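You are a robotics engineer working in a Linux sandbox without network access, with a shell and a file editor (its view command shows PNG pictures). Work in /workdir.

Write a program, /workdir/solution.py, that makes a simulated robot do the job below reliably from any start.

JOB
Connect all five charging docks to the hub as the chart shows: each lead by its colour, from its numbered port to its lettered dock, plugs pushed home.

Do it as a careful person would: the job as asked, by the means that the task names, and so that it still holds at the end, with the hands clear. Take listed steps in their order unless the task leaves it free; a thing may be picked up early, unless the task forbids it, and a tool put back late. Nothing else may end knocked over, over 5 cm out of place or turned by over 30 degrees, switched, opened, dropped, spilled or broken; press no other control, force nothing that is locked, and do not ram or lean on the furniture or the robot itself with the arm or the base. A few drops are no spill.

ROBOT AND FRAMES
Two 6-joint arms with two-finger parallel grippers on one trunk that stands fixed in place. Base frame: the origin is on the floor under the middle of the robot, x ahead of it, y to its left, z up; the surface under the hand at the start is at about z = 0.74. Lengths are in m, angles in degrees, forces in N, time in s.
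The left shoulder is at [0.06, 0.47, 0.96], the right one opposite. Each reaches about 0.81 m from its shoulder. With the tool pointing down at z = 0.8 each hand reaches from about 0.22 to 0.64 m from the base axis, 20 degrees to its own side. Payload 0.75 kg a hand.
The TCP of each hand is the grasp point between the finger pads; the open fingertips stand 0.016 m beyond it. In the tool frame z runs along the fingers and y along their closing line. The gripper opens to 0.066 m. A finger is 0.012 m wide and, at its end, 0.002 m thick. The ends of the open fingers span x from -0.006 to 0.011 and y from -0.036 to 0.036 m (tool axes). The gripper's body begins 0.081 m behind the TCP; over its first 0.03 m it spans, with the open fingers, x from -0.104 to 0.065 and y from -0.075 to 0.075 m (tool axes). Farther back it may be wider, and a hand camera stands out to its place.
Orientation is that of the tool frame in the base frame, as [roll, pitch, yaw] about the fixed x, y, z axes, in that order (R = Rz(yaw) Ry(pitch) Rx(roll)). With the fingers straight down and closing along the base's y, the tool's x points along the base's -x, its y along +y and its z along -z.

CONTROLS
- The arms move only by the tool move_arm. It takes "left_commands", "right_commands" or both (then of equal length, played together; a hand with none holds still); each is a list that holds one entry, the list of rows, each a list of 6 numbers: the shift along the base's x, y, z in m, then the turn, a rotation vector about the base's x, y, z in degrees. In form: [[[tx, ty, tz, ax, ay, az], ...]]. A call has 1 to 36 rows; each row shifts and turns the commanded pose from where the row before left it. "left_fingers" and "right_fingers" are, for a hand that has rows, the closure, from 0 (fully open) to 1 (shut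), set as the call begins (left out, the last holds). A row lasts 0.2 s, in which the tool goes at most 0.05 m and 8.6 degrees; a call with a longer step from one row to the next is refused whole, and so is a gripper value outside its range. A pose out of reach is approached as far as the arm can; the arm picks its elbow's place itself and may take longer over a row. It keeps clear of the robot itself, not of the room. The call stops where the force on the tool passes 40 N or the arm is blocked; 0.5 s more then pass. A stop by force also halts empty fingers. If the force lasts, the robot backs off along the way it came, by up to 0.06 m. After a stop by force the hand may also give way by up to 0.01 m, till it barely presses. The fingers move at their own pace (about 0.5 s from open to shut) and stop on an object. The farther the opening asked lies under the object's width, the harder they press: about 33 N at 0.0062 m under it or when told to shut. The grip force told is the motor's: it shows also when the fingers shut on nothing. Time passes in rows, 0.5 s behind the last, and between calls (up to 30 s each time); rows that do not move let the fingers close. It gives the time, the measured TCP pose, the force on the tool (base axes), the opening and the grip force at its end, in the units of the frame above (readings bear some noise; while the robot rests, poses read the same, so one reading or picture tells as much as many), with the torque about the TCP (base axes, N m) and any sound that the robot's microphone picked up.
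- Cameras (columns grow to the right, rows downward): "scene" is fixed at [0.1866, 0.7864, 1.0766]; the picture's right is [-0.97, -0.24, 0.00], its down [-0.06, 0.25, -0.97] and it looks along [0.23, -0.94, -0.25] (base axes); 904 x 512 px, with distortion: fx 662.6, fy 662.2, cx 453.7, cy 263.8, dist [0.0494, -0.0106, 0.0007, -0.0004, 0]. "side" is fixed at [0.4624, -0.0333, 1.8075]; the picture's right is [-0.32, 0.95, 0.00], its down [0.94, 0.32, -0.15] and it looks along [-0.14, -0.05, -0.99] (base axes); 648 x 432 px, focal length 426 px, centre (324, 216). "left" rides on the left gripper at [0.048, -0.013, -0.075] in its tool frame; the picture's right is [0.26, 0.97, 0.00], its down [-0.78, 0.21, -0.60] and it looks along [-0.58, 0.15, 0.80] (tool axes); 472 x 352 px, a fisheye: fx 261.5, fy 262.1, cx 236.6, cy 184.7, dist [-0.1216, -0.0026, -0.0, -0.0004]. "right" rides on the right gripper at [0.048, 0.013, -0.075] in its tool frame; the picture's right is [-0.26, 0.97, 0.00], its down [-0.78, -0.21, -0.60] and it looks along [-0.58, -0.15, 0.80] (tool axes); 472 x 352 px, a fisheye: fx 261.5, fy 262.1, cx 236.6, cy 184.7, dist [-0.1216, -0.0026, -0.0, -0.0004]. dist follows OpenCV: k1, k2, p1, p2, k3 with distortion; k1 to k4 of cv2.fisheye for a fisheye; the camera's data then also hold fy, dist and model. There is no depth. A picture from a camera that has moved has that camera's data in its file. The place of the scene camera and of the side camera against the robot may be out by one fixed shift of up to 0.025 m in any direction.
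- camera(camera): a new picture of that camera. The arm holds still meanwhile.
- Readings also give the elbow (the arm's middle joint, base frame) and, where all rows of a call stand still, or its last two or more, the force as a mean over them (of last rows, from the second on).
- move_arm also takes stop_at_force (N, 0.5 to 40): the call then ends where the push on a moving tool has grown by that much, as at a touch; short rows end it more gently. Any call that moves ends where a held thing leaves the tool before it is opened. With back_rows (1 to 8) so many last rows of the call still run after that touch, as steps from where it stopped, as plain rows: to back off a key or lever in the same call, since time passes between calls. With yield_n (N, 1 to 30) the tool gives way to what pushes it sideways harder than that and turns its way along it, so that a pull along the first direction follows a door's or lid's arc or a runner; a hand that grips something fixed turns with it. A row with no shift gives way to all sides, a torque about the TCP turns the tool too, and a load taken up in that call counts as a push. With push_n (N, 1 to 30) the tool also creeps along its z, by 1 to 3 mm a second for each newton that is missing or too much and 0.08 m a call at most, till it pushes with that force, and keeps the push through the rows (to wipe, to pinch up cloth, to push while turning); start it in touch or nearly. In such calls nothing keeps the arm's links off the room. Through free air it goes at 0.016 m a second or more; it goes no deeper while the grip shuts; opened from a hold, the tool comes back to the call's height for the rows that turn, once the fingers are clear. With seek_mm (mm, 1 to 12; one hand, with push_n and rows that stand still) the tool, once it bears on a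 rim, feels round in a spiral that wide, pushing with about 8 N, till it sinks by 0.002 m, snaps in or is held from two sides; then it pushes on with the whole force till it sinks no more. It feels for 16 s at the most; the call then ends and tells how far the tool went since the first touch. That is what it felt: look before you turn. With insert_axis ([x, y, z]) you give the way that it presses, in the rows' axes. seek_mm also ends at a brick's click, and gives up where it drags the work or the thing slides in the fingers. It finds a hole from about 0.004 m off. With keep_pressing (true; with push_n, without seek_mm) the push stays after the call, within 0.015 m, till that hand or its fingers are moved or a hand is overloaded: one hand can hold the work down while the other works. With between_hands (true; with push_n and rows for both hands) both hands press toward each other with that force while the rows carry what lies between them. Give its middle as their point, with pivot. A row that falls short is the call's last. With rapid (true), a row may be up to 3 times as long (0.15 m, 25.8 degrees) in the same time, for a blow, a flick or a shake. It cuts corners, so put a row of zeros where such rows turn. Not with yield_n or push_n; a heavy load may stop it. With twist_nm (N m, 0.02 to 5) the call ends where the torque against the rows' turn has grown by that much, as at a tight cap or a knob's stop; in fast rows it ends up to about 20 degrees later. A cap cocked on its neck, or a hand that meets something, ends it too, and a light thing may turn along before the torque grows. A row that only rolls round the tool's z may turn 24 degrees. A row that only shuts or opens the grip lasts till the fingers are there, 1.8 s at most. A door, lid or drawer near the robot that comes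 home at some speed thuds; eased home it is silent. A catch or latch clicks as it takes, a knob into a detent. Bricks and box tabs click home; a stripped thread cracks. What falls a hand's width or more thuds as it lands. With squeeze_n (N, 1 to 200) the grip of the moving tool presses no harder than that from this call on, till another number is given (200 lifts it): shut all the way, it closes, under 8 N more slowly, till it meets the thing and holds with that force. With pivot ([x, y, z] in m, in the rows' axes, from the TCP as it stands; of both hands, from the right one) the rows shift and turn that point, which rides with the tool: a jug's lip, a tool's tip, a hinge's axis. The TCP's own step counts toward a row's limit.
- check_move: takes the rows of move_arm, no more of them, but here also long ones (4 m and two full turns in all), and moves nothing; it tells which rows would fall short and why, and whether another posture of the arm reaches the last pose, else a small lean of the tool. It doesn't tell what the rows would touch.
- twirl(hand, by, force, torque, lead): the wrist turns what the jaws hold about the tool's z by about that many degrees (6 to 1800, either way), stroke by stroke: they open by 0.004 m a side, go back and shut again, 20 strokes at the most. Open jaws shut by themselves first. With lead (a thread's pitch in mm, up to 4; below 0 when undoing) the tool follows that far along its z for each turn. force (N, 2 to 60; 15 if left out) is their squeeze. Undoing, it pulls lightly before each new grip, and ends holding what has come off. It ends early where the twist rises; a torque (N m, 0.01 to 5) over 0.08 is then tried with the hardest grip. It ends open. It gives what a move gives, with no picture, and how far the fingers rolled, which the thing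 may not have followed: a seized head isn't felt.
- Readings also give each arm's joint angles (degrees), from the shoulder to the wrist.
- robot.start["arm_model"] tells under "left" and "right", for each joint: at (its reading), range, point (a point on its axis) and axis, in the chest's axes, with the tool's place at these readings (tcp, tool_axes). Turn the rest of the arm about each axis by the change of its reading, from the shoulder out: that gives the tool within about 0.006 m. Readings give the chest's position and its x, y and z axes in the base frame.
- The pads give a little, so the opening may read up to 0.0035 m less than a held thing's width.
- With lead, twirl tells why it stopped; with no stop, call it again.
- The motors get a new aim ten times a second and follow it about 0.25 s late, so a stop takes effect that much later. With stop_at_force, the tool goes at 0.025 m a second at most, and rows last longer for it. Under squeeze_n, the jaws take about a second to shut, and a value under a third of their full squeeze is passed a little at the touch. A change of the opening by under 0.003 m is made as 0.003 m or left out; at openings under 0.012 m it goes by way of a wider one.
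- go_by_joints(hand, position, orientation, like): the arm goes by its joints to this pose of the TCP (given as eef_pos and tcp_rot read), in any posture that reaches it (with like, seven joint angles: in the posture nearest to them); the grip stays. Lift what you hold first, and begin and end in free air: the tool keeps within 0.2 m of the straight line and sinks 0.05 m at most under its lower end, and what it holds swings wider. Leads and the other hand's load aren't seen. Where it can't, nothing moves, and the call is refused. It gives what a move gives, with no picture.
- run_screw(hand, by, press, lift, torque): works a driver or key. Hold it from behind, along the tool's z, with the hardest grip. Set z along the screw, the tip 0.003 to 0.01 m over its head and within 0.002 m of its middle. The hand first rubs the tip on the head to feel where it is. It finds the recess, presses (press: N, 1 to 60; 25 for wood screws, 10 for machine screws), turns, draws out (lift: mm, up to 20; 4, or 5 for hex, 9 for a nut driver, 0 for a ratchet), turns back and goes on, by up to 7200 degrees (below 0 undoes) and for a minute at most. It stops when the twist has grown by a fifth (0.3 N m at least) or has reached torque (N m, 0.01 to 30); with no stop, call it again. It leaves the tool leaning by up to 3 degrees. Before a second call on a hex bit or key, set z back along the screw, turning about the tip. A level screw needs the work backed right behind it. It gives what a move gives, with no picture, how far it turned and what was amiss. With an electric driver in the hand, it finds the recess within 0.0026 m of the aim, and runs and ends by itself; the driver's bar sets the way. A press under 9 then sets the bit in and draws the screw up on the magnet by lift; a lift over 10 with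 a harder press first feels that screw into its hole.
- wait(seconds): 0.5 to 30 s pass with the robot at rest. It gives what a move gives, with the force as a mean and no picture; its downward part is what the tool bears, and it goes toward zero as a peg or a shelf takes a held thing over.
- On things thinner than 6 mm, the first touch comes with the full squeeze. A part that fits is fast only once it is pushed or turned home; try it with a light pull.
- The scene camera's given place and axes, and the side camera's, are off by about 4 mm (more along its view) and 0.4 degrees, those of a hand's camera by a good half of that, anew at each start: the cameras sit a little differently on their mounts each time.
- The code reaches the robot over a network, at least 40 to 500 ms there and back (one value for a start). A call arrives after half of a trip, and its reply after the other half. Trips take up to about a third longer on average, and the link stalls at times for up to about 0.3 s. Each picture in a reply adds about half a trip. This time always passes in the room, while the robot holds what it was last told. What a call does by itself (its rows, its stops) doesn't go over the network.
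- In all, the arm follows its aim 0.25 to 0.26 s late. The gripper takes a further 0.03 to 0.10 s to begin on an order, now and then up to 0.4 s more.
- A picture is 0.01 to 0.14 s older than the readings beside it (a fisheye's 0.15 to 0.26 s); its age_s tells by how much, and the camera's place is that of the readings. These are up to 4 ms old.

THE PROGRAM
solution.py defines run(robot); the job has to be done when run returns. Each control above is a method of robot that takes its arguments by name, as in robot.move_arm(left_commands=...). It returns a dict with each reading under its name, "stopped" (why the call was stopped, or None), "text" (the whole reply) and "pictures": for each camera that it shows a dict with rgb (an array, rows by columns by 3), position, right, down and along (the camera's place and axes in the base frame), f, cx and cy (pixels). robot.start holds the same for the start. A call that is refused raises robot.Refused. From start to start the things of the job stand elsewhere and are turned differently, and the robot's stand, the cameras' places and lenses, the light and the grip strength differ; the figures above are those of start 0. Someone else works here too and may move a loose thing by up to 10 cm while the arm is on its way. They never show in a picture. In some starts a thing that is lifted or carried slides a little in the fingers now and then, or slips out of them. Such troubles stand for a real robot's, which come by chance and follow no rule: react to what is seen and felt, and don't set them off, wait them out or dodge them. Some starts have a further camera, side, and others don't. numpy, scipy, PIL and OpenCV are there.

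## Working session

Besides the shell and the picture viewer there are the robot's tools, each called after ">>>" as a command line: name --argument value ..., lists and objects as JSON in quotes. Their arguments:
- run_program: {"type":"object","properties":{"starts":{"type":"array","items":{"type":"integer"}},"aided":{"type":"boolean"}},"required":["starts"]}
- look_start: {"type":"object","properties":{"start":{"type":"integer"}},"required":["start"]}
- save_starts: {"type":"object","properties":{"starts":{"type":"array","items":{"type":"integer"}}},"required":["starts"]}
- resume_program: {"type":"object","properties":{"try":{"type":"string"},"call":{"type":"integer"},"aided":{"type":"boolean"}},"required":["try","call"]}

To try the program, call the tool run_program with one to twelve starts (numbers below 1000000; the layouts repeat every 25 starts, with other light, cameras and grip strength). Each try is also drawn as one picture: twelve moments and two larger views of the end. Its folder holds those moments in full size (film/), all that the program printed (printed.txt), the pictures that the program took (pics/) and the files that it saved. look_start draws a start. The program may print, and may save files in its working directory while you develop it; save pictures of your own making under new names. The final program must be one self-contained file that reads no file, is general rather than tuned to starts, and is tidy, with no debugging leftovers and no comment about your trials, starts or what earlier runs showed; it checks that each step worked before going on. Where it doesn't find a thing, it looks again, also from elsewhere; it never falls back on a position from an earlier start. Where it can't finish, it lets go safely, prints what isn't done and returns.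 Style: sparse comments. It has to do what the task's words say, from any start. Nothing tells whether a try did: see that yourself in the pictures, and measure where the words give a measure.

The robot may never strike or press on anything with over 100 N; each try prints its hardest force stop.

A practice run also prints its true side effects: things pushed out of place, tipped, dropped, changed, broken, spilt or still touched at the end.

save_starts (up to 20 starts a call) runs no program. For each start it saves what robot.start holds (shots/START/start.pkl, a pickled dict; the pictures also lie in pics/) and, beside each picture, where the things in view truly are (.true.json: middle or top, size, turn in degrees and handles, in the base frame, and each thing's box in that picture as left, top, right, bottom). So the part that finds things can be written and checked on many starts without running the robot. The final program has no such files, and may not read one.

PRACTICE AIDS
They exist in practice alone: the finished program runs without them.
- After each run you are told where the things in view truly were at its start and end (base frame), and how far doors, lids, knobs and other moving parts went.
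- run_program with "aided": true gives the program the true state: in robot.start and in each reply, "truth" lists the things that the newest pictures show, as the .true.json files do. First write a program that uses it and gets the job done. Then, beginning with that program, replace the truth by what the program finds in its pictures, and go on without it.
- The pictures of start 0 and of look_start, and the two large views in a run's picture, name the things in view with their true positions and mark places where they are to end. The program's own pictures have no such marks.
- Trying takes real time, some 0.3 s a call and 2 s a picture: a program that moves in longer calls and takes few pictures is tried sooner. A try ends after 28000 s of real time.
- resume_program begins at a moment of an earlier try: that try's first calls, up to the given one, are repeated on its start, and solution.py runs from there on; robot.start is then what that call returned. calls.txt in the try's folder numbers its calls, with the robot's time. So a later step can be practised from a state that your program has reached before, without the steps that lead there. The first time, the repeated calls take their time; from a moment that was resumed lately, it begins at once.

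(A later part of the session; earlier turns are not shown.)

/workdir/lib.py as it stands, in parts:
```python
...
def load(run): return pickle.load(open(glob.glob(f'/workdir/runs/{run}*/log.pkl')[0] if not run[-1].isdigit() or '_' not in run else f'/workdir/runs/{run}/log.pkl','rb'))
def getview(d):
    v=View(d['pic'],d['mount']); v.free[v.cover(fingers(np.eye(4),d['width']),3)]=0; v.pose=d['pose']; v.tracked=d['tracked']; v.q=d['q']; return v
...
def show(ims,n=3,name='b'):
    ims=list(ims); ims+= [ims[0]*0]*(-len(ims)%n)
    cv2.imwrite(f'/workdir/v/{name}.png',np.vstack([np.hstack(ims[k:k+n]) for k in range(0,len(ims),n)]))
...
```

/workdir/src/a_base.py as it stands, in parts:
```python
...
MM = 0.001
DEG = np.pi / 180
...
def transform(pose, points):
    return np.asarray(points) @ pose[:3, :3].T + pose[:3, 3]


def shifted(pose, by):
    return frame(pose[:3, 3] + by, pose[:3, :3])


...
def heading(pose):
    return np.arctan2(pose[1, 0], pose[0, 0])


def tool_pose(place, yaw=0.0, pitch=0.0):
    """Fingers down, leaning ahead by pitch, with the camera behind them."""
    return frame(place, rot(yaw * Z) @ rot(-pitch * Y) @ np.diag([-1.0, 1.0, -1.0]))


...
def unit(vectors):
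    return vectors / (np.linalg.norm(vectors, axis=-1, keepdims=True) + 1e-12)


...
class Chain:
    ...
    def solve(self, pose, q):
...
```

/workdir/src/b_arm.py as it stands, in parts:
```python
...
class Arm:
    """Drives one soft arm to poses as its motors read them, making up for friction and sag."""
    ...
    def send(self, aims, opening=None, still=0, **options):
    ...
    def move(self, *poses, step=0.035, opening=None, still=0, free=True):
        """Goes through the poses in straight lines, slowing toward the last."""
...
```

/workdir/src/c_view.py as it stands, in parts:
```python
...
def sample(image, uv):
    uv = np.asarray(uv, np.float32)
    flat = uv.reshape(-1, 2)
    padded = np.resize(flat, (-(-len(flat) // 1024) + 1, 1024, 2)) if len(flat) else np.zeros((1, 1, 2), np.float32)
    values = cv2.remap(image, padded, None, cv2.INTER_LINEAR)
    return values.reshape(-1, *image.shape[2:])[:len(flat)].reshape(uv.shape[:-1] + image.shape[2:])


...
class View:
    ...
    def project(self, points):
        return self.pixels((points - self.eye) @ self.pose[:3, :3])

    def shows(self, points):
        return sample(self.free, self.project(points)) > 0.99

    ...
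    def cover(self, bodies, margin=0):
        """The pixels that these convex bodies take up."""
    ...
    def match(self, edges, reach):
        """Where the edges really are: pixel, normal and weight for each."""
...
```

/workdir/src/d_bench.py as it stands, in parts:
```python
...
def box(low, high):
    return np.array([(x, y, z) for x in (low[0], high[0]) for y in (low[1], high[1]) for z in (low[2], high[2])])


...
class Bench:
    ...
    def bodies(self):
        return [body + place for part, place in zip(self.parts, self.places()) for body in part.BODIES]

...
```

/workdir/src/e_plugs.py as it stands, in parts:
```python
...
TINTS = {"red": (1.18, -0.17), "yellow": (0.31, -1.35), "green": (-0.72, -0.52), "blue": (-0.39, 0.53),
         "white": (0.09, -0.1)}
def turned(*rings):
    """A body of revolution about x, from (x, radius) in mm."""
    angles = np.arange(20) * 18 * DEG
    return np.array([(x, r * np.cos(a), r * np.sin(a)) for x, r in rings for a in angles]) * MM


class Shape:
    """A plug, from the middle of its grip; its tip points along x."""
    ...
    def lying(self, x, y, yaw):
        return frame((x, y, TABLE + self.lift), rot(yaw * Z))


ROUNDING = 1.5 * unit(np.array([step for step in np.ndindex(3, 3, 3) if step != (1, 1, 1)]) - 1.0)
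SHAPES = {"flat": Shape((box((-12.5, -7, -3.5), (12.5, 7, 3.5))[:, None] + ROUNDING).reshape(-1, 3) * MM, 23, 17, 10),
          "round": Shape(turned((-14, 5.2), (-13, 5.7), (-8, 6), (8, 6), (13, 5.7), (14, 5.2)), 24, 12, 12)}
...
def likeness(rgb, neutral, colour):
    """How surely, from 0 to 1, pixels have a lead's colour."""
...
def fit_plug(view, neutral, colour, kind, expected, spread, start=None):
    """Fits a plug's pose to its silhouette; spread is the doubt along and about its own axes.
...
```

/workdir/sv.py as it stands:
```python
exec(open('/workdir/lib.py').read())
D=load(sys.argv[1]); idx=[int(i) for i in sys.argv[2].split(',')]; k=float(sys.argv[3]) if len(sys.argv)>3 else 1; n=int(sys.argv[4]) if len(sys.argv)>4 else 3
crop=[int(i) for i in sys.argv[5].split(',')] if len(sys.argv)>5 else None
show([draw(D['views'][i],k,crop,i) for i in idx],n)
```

View /workdir/v/b.png

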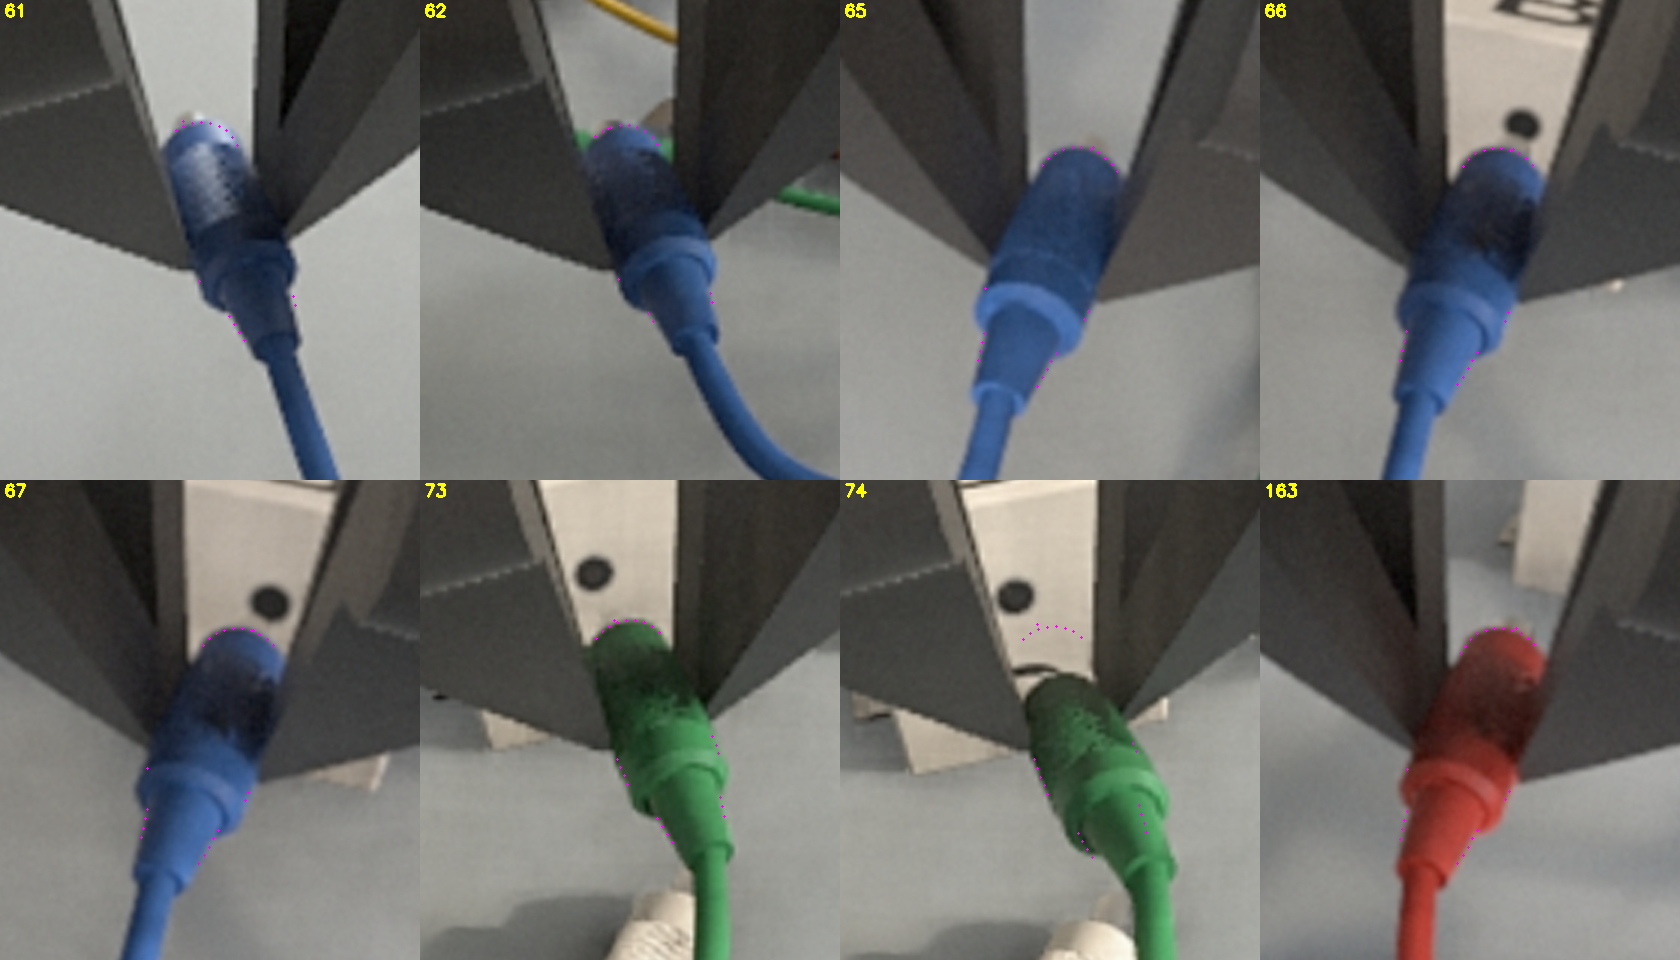

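```bash
cd /workdir; cat > ins.py <<'E'
import re,sys,glob
for run in sys.argv[1:]:
  for f in sorted(glob.glob(f'runs/{run}*/printed.txt')):
    cur=''; line=None; print(f)
    for l in open(f):
        m=re.match(r"the (\w+) lead's (\w+) plug (\w) (\w+) (\d+) from",l)
        if m: cur=m[1][:1]+m[2][:1]+m[3]+m[4][:1]+m[5]
        n=[float(x) for x in re.findall(r'-?\d+\.?\d*',l)]
        if l.startswith('   aim'):
            line=f'{cur} aim {n[1]:+.1f} {n[2]:+.1f} at {n[3]:+.1f} {n[4]:+.1f} {n[5]:+.1f} |'; P=[]
        elif l.startswith('    push'): P.append(n+['SNAP' in l])
        elif line:
            p=P[min(1,len(P)-1)]
            print(line,f'{p[2]:+.1f} {p[3]:+.1f} |',' '.join(f'{-int(q[4])}:{q[1]:.1f}'+'*'*q[-1] for q in P),f'| {P[-1][2]:+.1f} {P[-1][3]:+.1f}'); line=None
E
python3 ins.py 012 | cut -c1-175
```

```text
runs/012_start12/printed.txt
wf5l34 aim +0.0 +0.0 at -2.8 -0.8 +0.2 | -1.2 +1.3 | 8:0.4 9:0.7 8:2.0 12:2.3 | -1.3 +0.8
wf5l34 aim +0.2 -0.2 at -1.8 -0.5 +0.4 | -0.9 +1.4 | 4:1.0 8:1.0 11:1.2 | -1.1 +1.5
wf5l34 aim +0.0 +0.0 at -2.4 -0.7 +1.3 | +0.8 -1.7 | 7:-0.9 12:-0.9 | +0.8 -1.7
wf5l34 aim +0.0 +0.0 at -2.6 -0.2 +0.0 | -1.2 +1.0 | 9:0.8 9:0.9 7:2.2 11:2.4 | -1.8 +1.1
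wf5l34 aim +0.0 +0.5 at -2.5 -0.5 +1.4 | -1.2 +1.9 | 9:0.9 9:1.0 14:1.7 14:1.8 | -1.8 +1.8
wf5l34 aim +0.0 +0.5 at -3.2 -0.6 +0.3 | -1.1 +1.7 | 6:0.9 11:1.0 14:1.6 15:1.8 | -1.6 +1.8
wf5l34 aim -0.2 +0.5 at -3.4 -1.5 +1.3 | -1.0 +1.9 | 5:1.1 7:1.3 13:1.8 10:2.9 13:3.0 | -1.8 +2.2
wf5l34 aim -0.5 +0.2 at -3.2 -1.6 +0.9 | -2.2 +0.7 | 4:-0.0 8:0.4 | -2.2 +0.7
wf5l34 aim +0.0 +0.2 at -2.6 -0.7 +1.4 | -1.8 +1.4 | 2:1.9 9:2.1 10:2.4 | -1.5 +1.5
wf5l34 aim -0.2 +0.5 at -3.1 -1.6 +2.5 | -1.4 +2.1 | 9:1.3 10:1.5 11:2.8 10:3.0 | -1.7 +1.9
gf3l15 aim +0.0 +0.0 at -2.8 +0.4 +0.3 | +2.3 -1.4 | 12:1.3 10:1.4 13:1.4 | +2.1 -1.3
gf3l15 aim +0.0 +0.0 at -3.2 +0.1 +0.5 | +0.7 -0.9 | 10:2.2 10:2.2 6:2.8 7:3.0 | +0.2 -0.7
gf3l15 aim -0.2 +0.8 at -3.1 -0.6 +0.2 | +0.6 +1.5 | 10:1.6 13:1.6 14:1.6 | +0.4 +1.5
gf3l15 aim -0.8 +0.2 at -2.4 -1.7 +0.9 | -0.5 +1.1 | 10:1.7 14:1.7 13:1.7 | -0.6 +1.1
gf3l15 aim -1.0 -0.8 at -2.6 -1.1 -0.0 | +0.7 -0.9 | 7:2.7 9:2.8 11:3.3 11:3.6 | +0.2 -0.8
gf3l15 aim -1.2 -0.8 at -2.9 -2.1 -0.6 | +0.9 -1.1 | 8:2.4 11:2.5 10:3.8 12:3.9 14:4.3 20:5.9 20:6.1 20:6.4 0:8.0 | +0.6 -1.1
yf1l22 aim +0.0 +0.0 at -3.0 -0.5 +0.5 | -0.8 +0.5 | 11:1.9 9:1.9 13:1.9 | -0.9 +0.5
yf1l22 aim +0.5 -0.2 at -2.9 +0.8 -0.1 | +0.9 +0.5 | 7:1.9 9:2.0 13:2.0 | +0.7 +0.4
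yf1l22 aim +0.0 -1.0 at -3.6 -0.7 -0.1 | +2.5 +0.6 | 5:2.1 11:2.1 13:2.2 | +2.3 +0.6
yf1l22 aim +0.0 -1.2 at -3.3 -0.3 -0.5 | +0.8 -1.5 | 6:2.0 8:2.5 10:2.7 11:3.8 11:3.9 14:5.3 15:5.5 17:6.4 18:6.9 16:10.7* | -0.6 -1.7
rrAl22 aim +0.0 +0.0 at -2.2 -1.5 +0.5 | -0.2 +1.0 | 6:2.7 7:2.8 11:3.7 8:4.0 13:6.1 17:6.8 21:6.9 23:7.5 25:7.6 26:7.9 29:8.1 25:12.6* | -0.2 +0.2
wf5l28 aim +0.0 +0.0 at -3.0 -0.3 -0.4 | -0.5 +1.7 | 4:2.2 7:2.8 7:3.8 12:3.9 9:4.7 12:4.9 12:5.2 17:8.7* | -1.0 +1.9
bf4l22 aim +0.0 +0.0 at -3.0 -0.2 -1.5 | +0.2 -1.2 | 8:2.2 10:2.2 14:3.0 12:3.2 | -0.5 -1.1
bf4l22 aim +0.2 +0.5 at -3.0 -0.2 +1.2 | -0.9 +0.9 | 7:1.9 10:1.9 11:1.9 | -1.1 +0.8
bf4l22 aim +0.8 +0.2 at -2.9 +0.4 +1.0 | +2.4 -1.6 | 10:1.6 13:1.6 12:1.6 | +2.1 -1.6
bf4l22 aim +0.5 +0.2 at -4.0 -0.1 +0.4 | +1.3 +0.5 | 6:1.6 10:1.5 9:1.6 | +1.1 +0.4
bf4l22 aim +0.0 +2.0 at -3.2 -1.0 +2.4 | -0.2 +2.3 | 8:1.1 11:1.1 14:1.1 | -0.4 +2.3
bf4l22 aim +0.2 -0.5 at -2.4 -0.6 -0.4 | +1.4 -0.6 | 12:1.5 11:1.5 15:1.6 | +1.1 -0.6
bf4l22 aim +1.2 +1.8 at -2.1 +0.6 +2.9 | +2.1 +2.6 | 7:1.3 11:1.3 13:1.4 | +1.8 +2.6
bf4l22 aim -0.2 +0.0 at -3.5 -0.9 +0.2 | +0.2 -1.1 | 6:1.7 10:2.5 9:2.5 10:3.3 13:3.7 | -0.5 -0.9
bf4l22 aim +0.8 +0.8 at -2.5 -0.0 +1.9 | -0.2 +2.1 | 9:1.5 11:1.5 13:1.5 | -0.4 +2.1
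bf4l22 aim +0.8 +0.8 at -2.9 +0.7 +2.0 | +0.6 +1.9 | 10:1.6 13:1.6 15:1.6 | +0.3 +1.8
brBl22 aim +0.0 +0.0 at -1.8 +0.2 +0.9 | +0.3 -1.2 | 8:3.4 7:4.2 9:5.0 9:5.3 10:6.5 15:7.2 16:7.3 16:7.8 20:8.0 16:12.2* | -0.3 -0.1
bf4l22 aim +0.0 +0.0 at -3.3 -0.6 +0.1 | +0.1 -0.1 | 10:2.2 7:2.3 13:2.3 | -0.1 -0.1
bf4l22 aim +0.8 -0.8 at -2.9 -0.4 +0.7 | -0.1 -1.1 | 3:2.4 9:2.5 10:2.4 | -0.3 -1.1
bf4l22 aim +0.5 +1.0 at -3.3 -0.6 +2.1 | +1.5 +1.7 | 8:1.4 11:1.5 13:1.5 | +1.3 +1.8
bf4l22 aim -0.5 +1.2 at -1.7 -1.6 +1.9 | -1.3 +1.3 | 11:1.6 10:1.6 13:1.6 | -1.6 +1.3
bf4l22 aim +1.0 -0.2 at -3.3 +0.3 +0.1 | +0.3 -1.1 | 9:2.0 9:2.0 9:2.8 11:3.2 | -0.7 -0.7
bf4l22 aim +0.0 +1.0 at -2.4 -0.8 +2.0 | -1.6 +3.3 | 10:1.1 11:1.1 | -1.6 +3.3
bf4l22 aim +0.0 +0.8 at -3.2 -0.8 +1.4 | +0.3 +2.0 | 9:1.1 10:1.2 14:1.1 | -0.1 +1.9
bf4l22 aim +1.0 -0.2 at -2.3 +0.6 +0.1 | +0.1 +0.5 | 8:1.7 10:1.8 9:3.1 12:3.3 | -0.5 -0.7
bf4l22 aim +1.0 -0.5 at -2.4 +0.1 +0.6 | -0.1 +0.7 | 9:1.8 14:1.8 | -0.1 +0.7
bf4l22 aim +1.2 -1.0 at -1.6 +1.2 +0.3 | -0.0 +0.4 | 9:1.5 9:1.7 13:1.8 | -0.4 +0.2
yrCr22 aim +0.0 +0.0 at -3.1 +0.6 +0.3 | -1.3 +1.6 | 7:3.9 11:3.9 13:4.1 19:4.2 19:4.2 22:4.7 0:4.3 | -0.4 +1.6
yrCr22 aim +0.0 -0.2 at -0.0 +3.2 +6.6 | +1.5 +7.4 | 11:4.6 10:4.5 13:4.7 15:4.9 23:5.0 28:5.0 0:4.3 | +2.5 +7.7
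yrCr22 aim +0.0 -0.2 at -1.5 +2.2 +4.8 | +0.9 +4.2 | 8:4.7 12:4.6 12:4.7 16:4.8 19:5.1 26:5.2 0:4.3 | +2.1 +4.0
yrCr22 aim +0.0 -0.2 at +0.8 +2.9 +13.4 | -3.7 +19.3 | 10:4.7 5:13.2 8:13.4 0:38.8 | -27.0 +27.7
yrCr22 aim +0.0 -0.2 at -1.2 +0.9 +3.4 | +2.2 +3.4 | 10:4.3 13:4.2 15:4.3 18:4.4 21:4.7 26:4.8 0:3.9 | +3.2 +3.5
yrCr22 aim +0.0 -0.2 at -1.0 +4.4 +13.2 | -4.0 +20.0 | 7:4.2 3:12.8 5:12.9 10:13.0 0:46.1 | -38.2 +29.3
yrCr22 aim +0.0 -0.2 at -2.0 +1.7 +0.8 | -0.3 +1.2 | 10:3.7 10:3.8 14:3.9 18:4.0 22:4.0 24:4.3 0:4.3 | +0.3 +0.7
yrCr22 aim -0.2 -1.0 at -0.2 +2.8 +7.8 | -0.8 +3.1 | 8:4.2 9:4.3 13:4.4 18:4.6 22:4.7 23:5.0 -1:4.1 | -0.1 +3.0
yrCr22 aim +0.0 -0.8 at -0.6 +3.2 +4.7 | +2.4 +3.9 | 9:4.2 12:4.3 14:4.4 18:4.5 21:4.7 27:4.7 0:4.1 | +4.0 +4.1
yrCr22 aim +0.0 -0.8 at -1.3 +2.2 +4.4 | +0.9 +4.4 | 8:3.8 10:3.6 13:3.7 15:3.9 19:4.0 27:4.2 -1:3.9 | +2.3 +5.3
yrCr22 aim +0.0 +0.0 at -2.3 +1.8 +1.8 | -0.2 +1.6 | 10:4.0 11:3.9 13:4.0 17:4.1 24:4.2 28:4.4 0:4.2 | +0.6 +1.5
yrCr22 aim -0.2 -0.5 at -0.9 +2.3 +10.1 | -11.3 +27.9 | 6:13.1 2:29.0 | -11.3 +27.9
yrCr22 aim +0.0 -0.2 at -1.4 +1.5 +2.0 | +0.9 +2.3 | 10:3.9 12:3.8 12:4.0 15:4.0 20:4.1 24:4.2 1:3.6 | +0.6 +2.1
yrCr22 aim +0.0 -0.2 at -0.5 +2.8 +11.6 | +2.3 +9.1 | 12:4.1 7:4.2 13:4.4 16:4.5 22:4.6 24:4.6 -1:3.7 | +3.5 +9.6
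yrCr22 aim +0.0 -0.2 at -1.8 +0.9 +3.1 | +0.6 +4.2 | 9:4.0 9:3.7 11:3.9 18:4.0 22:4.2 23:4.7 -1:3.8 | +1.7 +3.9
yrCr22 aim +0.0 -0.2 at -1.0 +3.2 +6.9 | +2.1 +7.4 | 10:4.2 12:4.2 13:4.4 18:4.5 23:4.6 24:4.6 0:3.9 | +3.2 +7.7
yrCr22 aim +0.0 -0.2 at -1.5 +2.8 +3.7 | -0.7 +4.8 | 7:4.1 9:4.3 12:4.6 18:4.6 20:4.8 23:5.0 0:4.1 | +0.2 +5.1
yrCr22 aim +0.0 -0.2 at -1.5 +2.3 +1.8 | +0.9 +3.1 | 8:4.1 13:4.0 15:4.2 18:4.3 21:4.4 27:4.6 0:3.7 | +1.8 +3.4
yrCr22 aim +0.0 -0.2 at -1.3 +1.9 +7.2 | +2.0 +6.4 | 8:4.2 12:4.3 14:4.4 17:4.5 20:4.7 26:4.9 -1:3.9 | +2.9 +6.4
yrCr22 aim +0.0 -0.2 at -1.2 +2.0 +4.1 | -0.6 +3.5 | 12:4.0 9:4.0 14:4.1 15:4.5 21:4.6 26:4.8 0:3.9 | +0.1 +4.2
wrEr22 aim +0.0 +0.0 at -2.2 -0.0 +0.6 | +0.8 +0.3 | 6:1.4 8:1.9 9:2.8 9:3.6 12:3.8 12:4.7 16:5.0 16:9.9* | +0.4 +4.2
grDr22 aim +0.0 +0.0 at -2.4 -0.5 -1.0 | -1.3 -0.4 | 7:2.5 8:3.5 6:3.4 11:4.1 10:4.7 13:4.9 14:6.2 18:6.3 20:6.9 20:7.1 24:7.7 27:8.0 27:8.3 29:12.4* | -0.9 +1.2
runs/012_start3/printed.txt
yf1l22 aim +0.0 +0.0 at -2.3 -0.1 +0.6 | +0.6 -0.8 | 3:2.4 10:2.7 9:3.6 15:4.0 14:5.3 19:5.9 19:6.1 17:6.7 14:10.2* | -0.3 -0.8
wf5r22 aim +0.0 +0.0 at -4.3 +1.3 +0.1 | -0.4 -0.2 | 8:2.6 11:3.1 13:3.5 | -0.3 -0.1
wf5r22 aim +0.5 +1.0 at -4.5 +1.0 -0.1 | -1.9 +0.2 | 6:1.5 11:1.5 15:1.6 | -1.9 +0.1
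wf5r22 aim +0.0 +0.0 at -3.2 +0.1 -0.5 | +0.7 +0.8 | 6:1.6 11:1.6 12:1.7 | +0.7 +0.8
wf5r22 aim +0.5 +1.0 at -3.6 +2.2 +1.2 | -1.1 +2.1 | 4:1.7 8:1.8 13:1.9 | -1.0 +2.0
wf5r22 aim -0.5 -1.2 at -2.6 -1.6 -1.0 | -0.7 -0.5 | 7:1.5 15:1.6 | -0.7 -0.5
wf5r22 aim +0.5 -1.5 at -2.4 +0.6 -1.2 | +1.0 -0.6 | 10:1.6 8:1.7 9:1.7 | +1.0 -0.7
wf5r22 aim +0.5 +0.5 at -2.5 +1.1 +1.5 | +0.2 +0.2 | 9:3.6 10:4.0 13:5.3 13:5.5 17:5.8 19:6.4 17:6.5 15:10.3* | -0.2 +0.3
yrCr22 aim +0.0 +0.0 at -2.8 +0.3 -0.4 | +0.2 -1.0 | 7:2.2 8:2.3 8:4.0 9:5.0 10:5.3 13:5.8 14:5.8 17:6.1 18:7.0 21:7.4 24:8.0 22:13.0* | +0.3 +2.5
gf3l40 aim +0.0 +0.0 at -2.8 -0.2 +0.1 | -0.6 -0.6 | 10:1.8 8:1.9 6:3.8 15:3.9 15:4.5 17:5.5 19:6.1 20:6.5 14:10.3* | -1.8 -0.8
bf4r22 aim +0.0 +0.0 at -2.7 +1.0 +0.6 | -1.3 -0.4 | 9:3.0 10:3.4 14:3.5 | -1.2 -0.3
bf4r22 aim +0.5 +0.5 at -3.2 +0.6 +0.5 | +0.1 +1.1 | 10:2.2 11:2.2 16:2.3 | +0.2 +1.0
bf4r22 aim +1.0 -1.0 at -2.7 +1.4 -0.1 | -0.6 -1.4 | 9:3.4 11:4.0 8:4.1 9:4.9 9:5.0 12:5.2 12:6.9 20:7.2 19:11.7* | -0.6 -1.1
brBl22 aim +0.0 +0.0 at -2.7 -0.8 -0.5 | +1.0 -0.4 | 6:3.8 6:4.3 7:4.7 10:5.6 11:6.2 12:6.4 13:7.6 16:7.9 21:9.1 24:9.5 25:10.0 25:13.9* | -0.5 -0.4
grDr22 aim +0.0 +0.0 at -1.4 +0.2 +0.5 | -0.8 +0.7 | 9:4.1 8:4.1 14:4.3 16:4.3 18:4.5 22:4.8 26:5.6 22:10.0 23:10.1 25:11.7 26:13.4 26:16.0 | +0.2 +4.9
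grDr22 aim +0.0 +0.0 at -2.9 -0.3 +1.0 | -0.3 -0.1 | 6:3.4 8:4.1 8:4.3 10:4.5 13:5.9 15:6.7 17:6.9 21:7.8 22:8.0 23:8.3 27:9.1 25:13.1* | +0.2 +1.2
rf2l22 aim +0.0 +0.0 at -3.1 -2.0 +0.5 | +1.7 +0.2 | 10:2.2 13:2.2 16:2.1 | +1.4 -0.2
rf2l22 aim -0.2 +0.0 at -2.6 -2.0 +2.3 | +2.5 +0.8 | 5:1.8 9:1.8 13:2.1 | +2.1 +0.6
rf2l22 aim -0.5 -0.2 at -1.5 -0.2 -0.4 | -0.2 -0.8 | -2:2.0 8:2.4 13:2.6 | -0.7 -1.0
rf2l22 aim -0.2 +0.8 at -2.1 -1.0 +1.9 | -0.9 +0.7 | 6:1.8 9:2.0 9:2.3 | -1.1 +0.4
rf2l22 aim +0.0 +0.8 at -2.5 -0.8 +2.0 | -0.2 +2.5 | 8:1.6 11:1.6 10:2.0 | -0.4 +2.3
rf2l22 aim +0.0 +0.5 at -2.6 -1.4 +1.5 | -0.2 -1.1 | 3:2.2 6:2.8 7:2.8 12:3.3 | -0.5 -1.1
rf2l22 aim +0.0 +0.5 at -2.8 -0.1 +2.0 | -0.6 +1.3 | 3:1.7 5:1.7 13:1.9 | -1.0 +1.2
rf2l22 aim +0.8 +0.2 at -2.8 +1.1 +3.3 | +2.6 -0.0 | 7:2.1 10:2.1 10:2.3 | +2.4 +0.3
rf2l22 aim +0.5 +0.2 at -2.5 +0.2 +1.8 | -0.1 +1.5 | 8:2.2 11:2.2 15:2.5 | -0.8 +1.2
rf2l22 aim +0.2 +0.2 at -2.5 -0.1 +1.5 | +0.0 -0.1 | 7:2.5 12:2.7 10:3.0 | -0.2 -0.3
rf2l22 aim +0.0 +0.0 at -3.2 -1.1 -1.1 | -1.0 -0.1 | 5:3.2 11:3.4 9:4.2 15:4.4 16:5.9 19:6.3 21:7.5 19:11.1 24:11.6 26:11.9 9:9.6 | -0.3 +7.7
rf2l22 aim +0.0 +0.0 at -2.9 -1.6 +1.1 | +0.3 -7.5 | -2:-2.5 1:-2.2 | +0.3 -7.5
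rf2l22 aim +0.0 +0.0 at -3.3 -0.8 +1.5 | -0.5 -6.8 | -2:-3.0 3:-2.7 | -0.5 -6.8
rf2l22 aim +0.0 +0.0 at -3.4 -0.6 +0.3 | -1.4 -6.2 | -3:-2.8 1:-2.6 | -1.4 -6.2
rf2l22 aim +0.0 +0.0 at -3.3 -1.1 -0.5 | -2.4 -5.2 | 0:-3.0 2:-2.7 | -2.4 -5.2
rf2l22 aim +0.0 +0.0 at -2.9 +0.4 -0.7 | -1.0 +0.5 | 8:1.2 12:1.6 | -1.0 +0.5
rf2l22 aim +0.2 -0.2 at -2.8 +0.2 -0.9 | -0.7 -0.6 | 8:2.5 11:2.9 13:3.6 11:4.8 15:5.1 15:5.6 13:10.4* | -0.5 -0.2
rrAl22 aim +0.0 +0.0 at -3.5 +0.0 -0.3 | +3.0 +0.3 | 6:3.7 10:3.7 15:3.7 19:3.7 21:3.8 25:4.3 28:6.0 28:7.2 27:9.7 28:12.6 27:15.6 | +1.6 +5.0
rrAl22 aim +0.0 +0.0 at -3.8 +1.6 -0.5 | +0.6 +0.7 | 7:1.4 9:1.4 11:1.5 | +0.4 +0.6
rrAl22 aim -0.2 -1.0 at -1.2 -0.6 -0.6 | -1.7 -0.5 | 11:1.6 12:1.6 | -1.7 -0.5
rrAl22 aim +0.2 -1.2 at -2.8 -0.1 -1.0 | -0.8 -0.4 | 9:1.5 11:1.6 14:1.7 | -1.0 -0.5
rrAl22 aim +0.8 -1.2 at -1.2 -0.7 -0.3 | +0.6 -1.0 | 9:1.8 9:1.8 12:1.7 | +0.3 -1.0
rrAl22 aim -0.5 +1.5 at -1.8 -0.4 +0.9 | -0.6 +2.6 | 4:3.2 8:3.7 12:3.9 15:4.1 19:4.3 23:5.2 25:5.6 26:6.9 29:8.8 21:17.4 | -0.8 +11.5
rrAl22 aim +0.0 +0.0 at -2.3 +1.3 +0.9 | +1.2 +0.1 | 4:2.7 9:2.9 10:3.6 12:3.7 11:5.1 13:6.7 17:7.3 18:7.3 16:7.9 20:8.3 21:8.6 22:12.5* | -0.6 +0.9
```

```bash
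cd /workdir; cat > s1.py <<'E'
exec(open('lib.py').read())
# average likeness of plugs in the plane through their axis that faces the camera
acc={}
for run in ('012_start3','012_start12'):
    D=load(run)
    for i,d in enumerate(D['views']):
        if not d['tracked'] or d['neutral'] is None: continue
        v=getview(d); off=None
        for (c,k),pose in list(d['seen'].items()):
            if c=='white' or k!='round': continue
            s=v.eye-pose[:3,3]; r=np.linalg.norm(s); ang=abs(unit(s)@pose[:3,0])
            if r>0.19 or ang>0.6 or not v.shows(transform(pose,box((-36,-10,0),(26,10,0))*MM)).all(): continue
            p,sh=fit_plug(v,d['neutral'],c,k,pose,[3*MM,3*MM,0.1*MM,0.1*DEG,0.1*DEG,6*DEG])
            if sh<0.6: continue
            side=unit(np.cross(s,p[:3,0])); g=np.mgrid[-12:12:0.1,-36:30:0.1]
            im=sample(v.rgb,v.project(p[:3,3]+MM*(g[0][...,None]*side+g[1][...,None]*p[:3,0])))
            acc[run,i,c]=(r,ang,im,likeness(im,d['neutral'],c))
L=sorted(acc.values(),key=lambda a:a[0]*(1+2*a[1]))[:12]; print(len(acc),[(round(a[0],3),round(a[1],2)) for a in L])
ims=[]
for a in L:
    im=(255*(a[2][...,::-1]/255)**0.75).astype(np.uint8).copy()
    for x,r in ((-14,5.2),(-13,5.7),(-8,6),(8,6),(13,5.7),(14,5.2),(-14,4.5),(-24,3.2),(24,2.7)):
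        for sg in (1,-1): cv2.circle(im,(int((x+36)*10),int((sg*r+12)*10)),2,(255,0,255),-1)
    ims.append(cv2.resize(im,None,fx=0.8,fy=0.8))
show(ims,3)
E
python3 s1.py
```

```text
33 [(np.float64(0.111), np.float64(0.09)), (np.float64(0.128), np.float64(0.07)), (np.float64(0.153), np.float64(0.07)), (np.float64(0.116), np.float64(0.37)), (np.float64(0.124), np.float64(0.4)), (np.float64(0.129), np.float64(0.46)), (np.float64(0.142), np.float64(0.44)), (np.float64(0.144), np.float64(0.43)), (np.float64(0.139), np.float64(0.46)), (np.float64(0.148), np.float64(0.42)), (np.float64(0.144), np.float64(0.47)), (np.float64(0.158), np.float64(0.43))]
```

View /workdir/v/b.png

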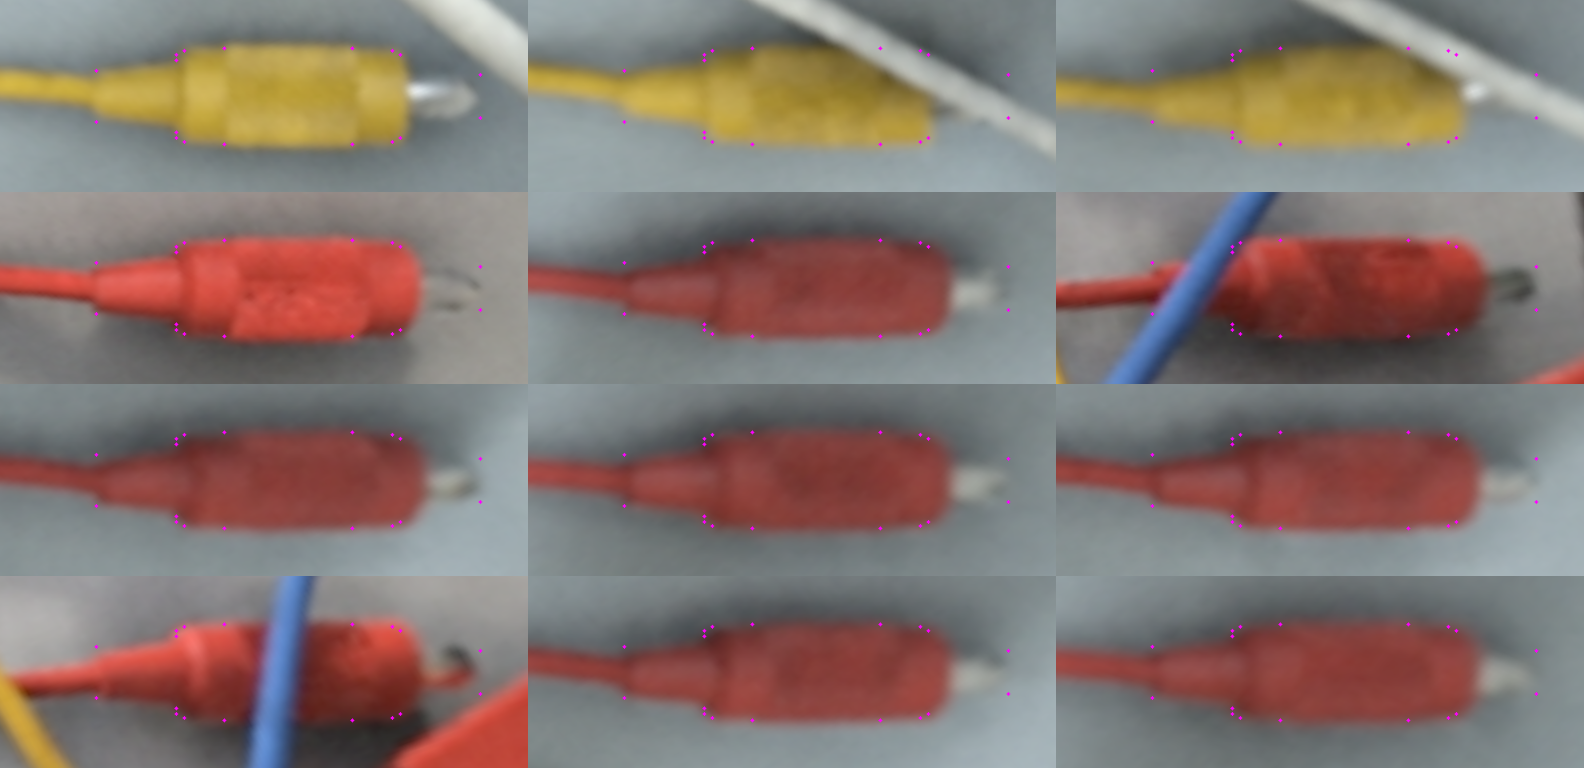

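```bash
cd /workdir; python3 sv.py 012_start3 13,14,16,19,20,21,22,47 3 4 170,40,310,220; cat > s2.py <<'E'
exec(open('lib.py').read())
Ds=[load(r) for r in ('012_start3','012_start12')]
def stats(kind):
    R=[]
    for D in Ds:
        for i,d in enumerate(D['views']):
            for c,k,pose in d['marks']:
                if k!=kind or not d['tracked'] or d['width']<0.02: continue
                v=getview(d); p0=SHAPES[k].lying(*pose[:2,3],heading(pose))
                p,sh=fit_plug(v,d['neutral'],c,k,p0,[3*MM,3*MM,3*MM,0.2*DEG,0.2*DEG,6*DEG])
                if sh>0.6: R.append((list(TINTS).index(c),(p[2,3]-p0[2,3])*1000,sh,np.linalg.norm(v.eye-p[:3,3])))
    R=np.array(R); np.set_printoptions(precision=2)
    print(kind,len(R),'dz %.2f sd %.2f share %.3f'%(R[:,1].mean(),R[:,1].std(),R[:,2].mean()),np.array([R[R[:,0]==k,1].mean() for k in range(5)]),'near %.2f'%R[R[:,3]<0.125,1].mean())
def flat(w,h,l,r,r0,r1,e): 
    s=Shape((box((r-l,r-w,r-h),(l-r,w-r,h-r))[:,None]+ROUNDING*r/1.5).reshape(-1,3)*MM,23,17,10); s.bodies[1]=turned((-14,r0),(-e,r1)); s.stub=turned((-e,2),(-38,2)); SHAPES['flat']=s; print((w,h,l,r,r0,r1,e),end=' '); stats('flat')
def rnd(R,S,ch,r0,r1,e):
    s=Shape(turned((-14,R-ch),(-14+ch,R),(-8,S),(8,S),(14-ch,R),(14,R-ch)),23,12,12); s.bodies[1]=turned((-14,r0),(-e,r1)); s.stub=turned((-e,2),(-38,2)); SHAPES['round']=s; print((R,S,ch,r0,r1,e),end=' '); stats('round')
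flat(8.5,5,14,1.5,4.5,3.2,24); flat(8.5,5,14,1.5,4,2.9,24); flat(8.5,5,14,1.0,4,2.9,24); flat(8.5,5,14,2,4,2.9,24); flat(8.5,5,14,1.5,3.7,2.7,24);flat(8.5,5,14,1.5,4,2.9,25)
rnd(5.7,6,.6,4.5,3.2,24); rnd(6,6.2,.7,4,2.9,24); rnd(6,6.2,.7,4.2,2.9,24.5); rnd(6,6.2,.4,4,2.9,24); rnd(6,6.1,1,4,2.9,24)
E
python3 s2.py
```

```text
(8.5, 5, 14, 1.5, 4.5, 3.2, 24) flat 29 dz -2.71 sd 1.28 share 0.820 [-2.43 -2.56 -3.59 -3.61 -1.33] near -2.46
(8.5, 5, 14, 1.5, 4, 2.9, 24) flat 29 dz -2.35 sd 1.49 share 0.824 [-1.62 -2.26 -3.43 -3.46 -1.06] near -2.11
(8.5, 5, 14, 1.0, 4, 2.9, 24) flat 26 dz -3.31 sd 1.38 share 0.817 [-3.59 -2.87 -4.13 -4.31 -1.53] near -3.11
(8.5, 5, 14, 2, 4, 2.9, 24) flat 30 dz -1.54 sd 1.20 share 0.839 [-1.24 -1.42 -2.34 -2.35 -0.43] near -1.40
(8.5, 5, 14, 1.5, 3.7, 2.7, 24) flat 29 dz -2.26 sd 1.52 share 0.809 [-1.46 -2.17 -3.35 -3.44 -0.97] near -2.05
(8.5, 5, 14, 1.5, 4, 2.9, 25) flat 28 dz -2.50 sd 1.40 share 0.834 [-1.98 -2.34 -3.49 -3.51 -1.1 ] near -2.39
(5.7, 6, 0.6, 4.5, 3.2, 24) round 57 dz 1.12 sd 0.91 share 0.794 [0.7  1.25 1.06 0.21 2.32] near 1.16
(6, 6.2, 0.7, 4, 2.9, 24) round 60 dz -0.41 sd 0.92 share 0.846 [-0.93 -0.43 -0.32 -1.04  0.96] near -0.79
(6, 6.2, 0.7, 4.2, 2.9, 24.5) round 59 dz -0.54 sd 0.93 share 0.849 [-1.05 -0.57 -0.5  -1.16  0.87] near -1.02
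(6, 6.2, 0.4, 4, 2.9, 24) round 59 dz -0.57 sd 0.95 share 0.836 [-1.03 -0.57 -0.63 -1.29  0.93] near -0.96
(6, 6.1, 1, 4, 2.9, 24) round 59 dz 0.28 sd 0.91 share 0.838 [-0.4   0.27  0.41 -0.21  1.59] near -0.12
```

View /workdir/v/b.png

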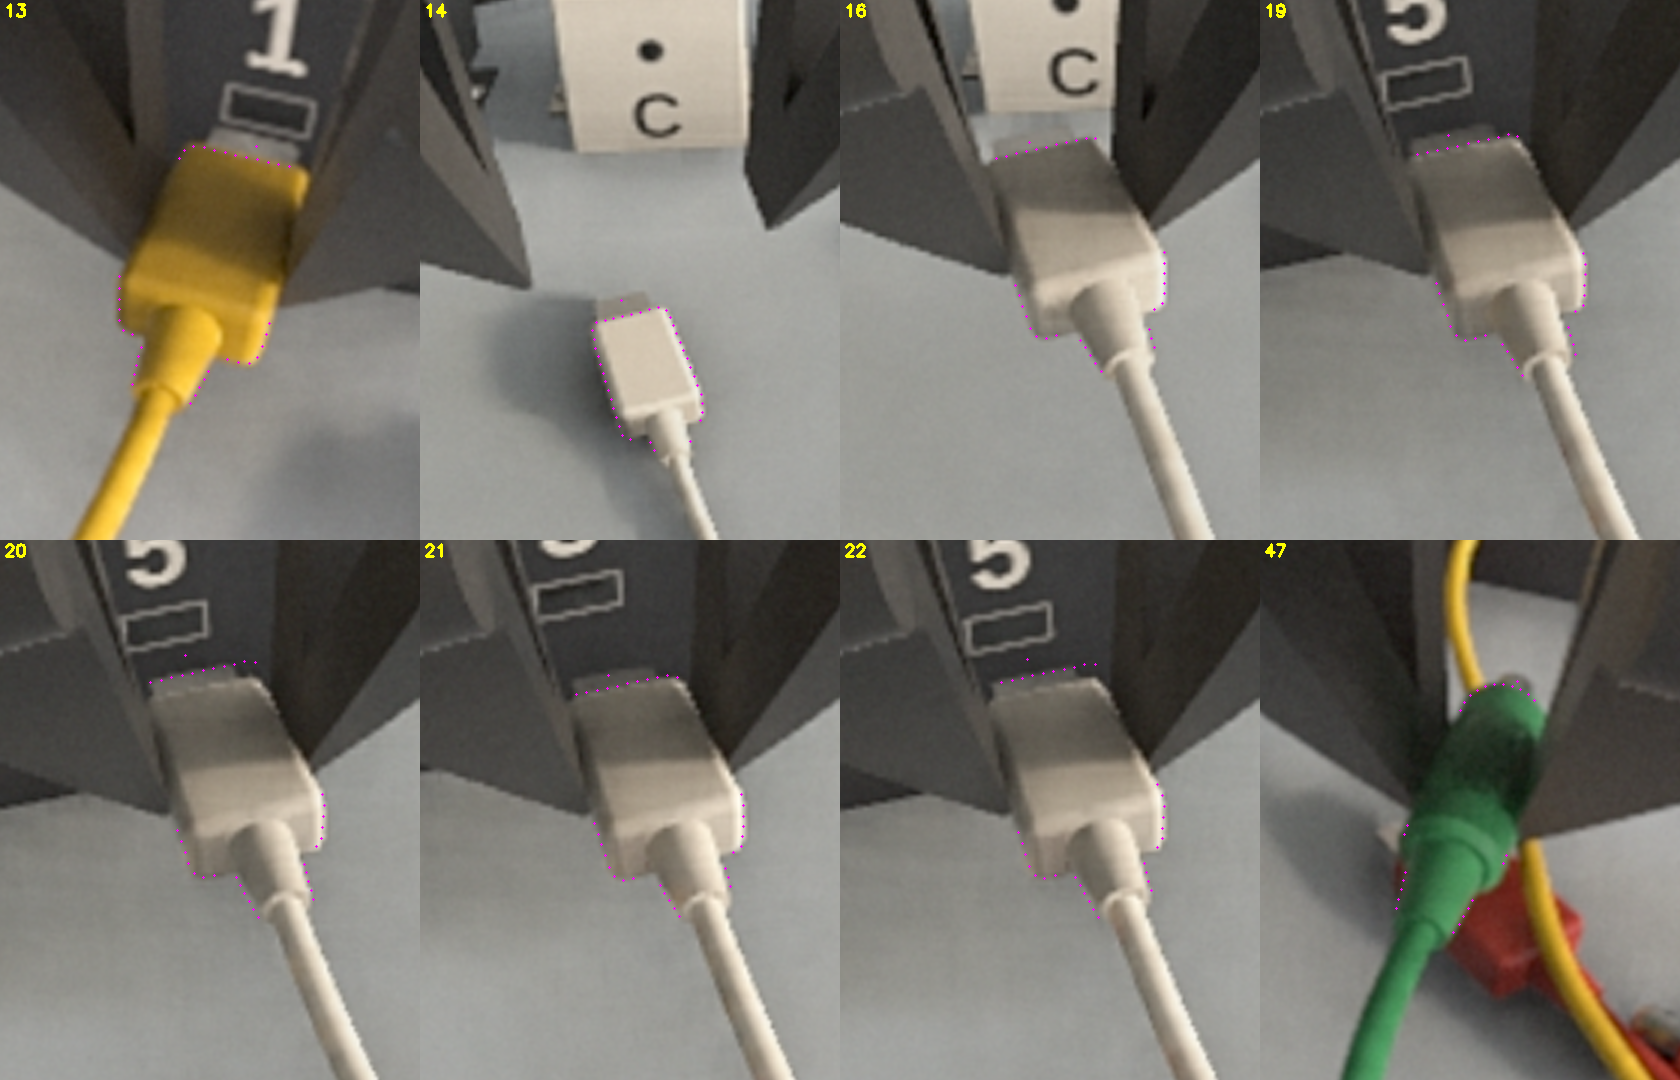

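```bash
cd /workdir; cat > s3.py <<'E'
exec(open('lib.py').read())
kind=sys.argv[1]
Ds=[load(r) for r in ('012_start3','012_start12')]; V=[]
for D in Ds:
    for i,d in enumerate(D['views']):
        for c,k,pose in d['marks']:
            if k!=kind or not d['tracked']: continue
            v=getview(d); held=d['width']<0.02
            if held:
                if D['views'][i-1]['width']<0.02: continue
                g=SHAPES[k].grip; v.free[v.cover([transform(pose,g[g[:,0]<-7.9*MM])],4)]=1
                p0=SHAPES[k].lying(*pose[:2,3],heading(pose)); p0[2,3]=pose[2,3]; sp=[3*MM,3*MM,3*MM,1*DEG,2*DEG,6*DEG]
            else: p0=SHAPES[k].lying(*pose[:2,3],heading(pose)); sp=[3*MM,3*MM,3*MM,0.2*DEG,0.2*DEG,6*DEG]
            p,sh=fit_plug(v,d['neutral'],c,k,p0,sp)
            if sh>0.62 and (held or np.linalg.norm(v.eye-p[:3,3])<0.125): V.append((v,d['neutral'],c,p0,sp,held))
def make(x):
    if kind=='flat':
        w,h,l,r,r0,r1,e=x; s=Shape((box((r-l,r-w,r-h),(l-r,w-r,h-r))[:,None]+ROUNDING*r/1.5).reshape(-1,3)*MM,23,17,10)
    else:
        R,S,l,ch,r0,r1,e=x; s=Shape(turned((-l,R-ch),(-l+ch,R),(-8,S),(8,S),(l-ch,R),(l,R-ch)),23,12,12)
    s.bodies[1]=turned((-14,r0),(-e,r1)); s.stub=turned((-e,2),(-38,2)); SHAPES[kind]=s
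def ev(x):
    make(x); R=[]
    for v,n,c,p0,sp,held in V:
        p,sh=fit_plug(v,n,c,kind,p0,sp); R.append((held,sh,(p[2,3]-p0[2,3])*1000,np.degrees(-p[2,0])))
    R=np.array(R); h=R[:,0]>0
    return R[:,1].mean()-0.015*abs(R[~h,2].mean())-0.006*abs(R[h,3].mean()),np.round([R[h,1].mean(),R[~h,1].mean(),R[~h,2].mean(),R[~h,2].std(),R[h,3].mean(),R[h,3].std()],2).tolist()
x=np.array([8.3,4.9,14,1.5,3.9,2.8,23.] if kind=='flat' else [6,6.15,14,.7,4,2.9,24.]); best=ev(x); print(len(V),best)
for step in (0.3,0.15):
    for j in range(7):
        for sg in (1,-1):
            for _ in range(3):
                y=x.copy(); y[j]+=sg*step*(2.5 if j==6 else 1); e=ev(y)
                if e[0]<=best[0]: break
                x,best=y,e
    print(np.round(x,2).tolist(),best)
E
(OMP_NUM_THREADS=1 python3 s3.py flat > /tmp/f.out &  OMP_NUM_THREADS=1 python3 s3.py round > /tmp/r.out; wait); cat /tmp/f.out /tmp/r.out
```

```text
22 (np.float64(0.8458052294500435), [0.93, 0.8, -0.86, 1.51, 0.82, 0.57])
[8.3, 4.6, 13.7, 1.5, 3.9, 2.8, 23.0] (np.float64(0.8907926391665846), [0.95, 0.85, -0.21, 0.85, -0.89, 0.55])
[8.3, 4.6, 13.55, 1.5, 3.9, 2.8, 23.0] (np.float64(0.89098549761533), [0.95, 0.85, 0.04, 0.84, -1.32, 0.53])
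45 (np.float64(0.8306919888163075), [0.86, 0.82, -0.54, 0.82, 0.4, 0.57])
[5.7, 6.15, 14.3, 0.7, 4.0, 2.9, 23.25] (np.float64(0.8488925317773945), [0.86, 0.85, 0.2, 0.82, 0.55, 0.53])
[5.7, 6.3, 14.3, 0.7, 4.0, 2.9, 23.25] (np.float64(0.8513794474917098), [0.86, 0.86, -0.55, 0.73, -0.01, 0.42])
```

```bash
cd /workdir; cat > e4.py <<'E'

import pickle
def run(robot):
    A={s:Arm(robot,s) for s in ('left','right')}; log=[]
    for a in A.values(): a.move(tool_pose((0.33,0.38*a.sign,0.98),0,5*DEG))
    rs=np.random.default_rng(1)
    for a in A.values():
        for y in (0.03,0.28):
            P=tool_pose((0.455,y*a.sign,0.81),0,22*DEG)
            a.move(shifted(P,(-0.02,0,0.005)),opening=0.012); a.move(shifted(P,(-0.012,0,0)),step=0.01)
            def step(d,tag,n=1):
                q0=a.q.copy(); aim0=a.aim.copy(); dq=a.chain.solve(shifted(a.pose,np.array(d)*MM),a.q)-a.q
                a.send([a.aim+dq*(k+1)/n for k in range(n)]); log.append(dict(side=a.side,y=y,tag=tag,q0=q0,q=a.q.copy(),aim0=aim0,aim=a.aim.copy(),d=d))
            for k in range(5): step((2,0,0),'f2')
            step((6,0,0),'f6',3)
            for k in range(2): step((1,0,0),'f1')
            for k in range(3): step((-7,0,0),'b7')
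            for k in range(3): step((7,0,0),'f7')
        a.move(tool_pose((0.33,0.38*a.sign,0.98),0,5*DEG))
    pickle.dump(dict(log=log,start=robot.start),open('log.pkl','wb'))
E
cat src/a_base.py src/b_arm.py src/c_view.py e4.py > solution.py
```

```text
(no output)
```

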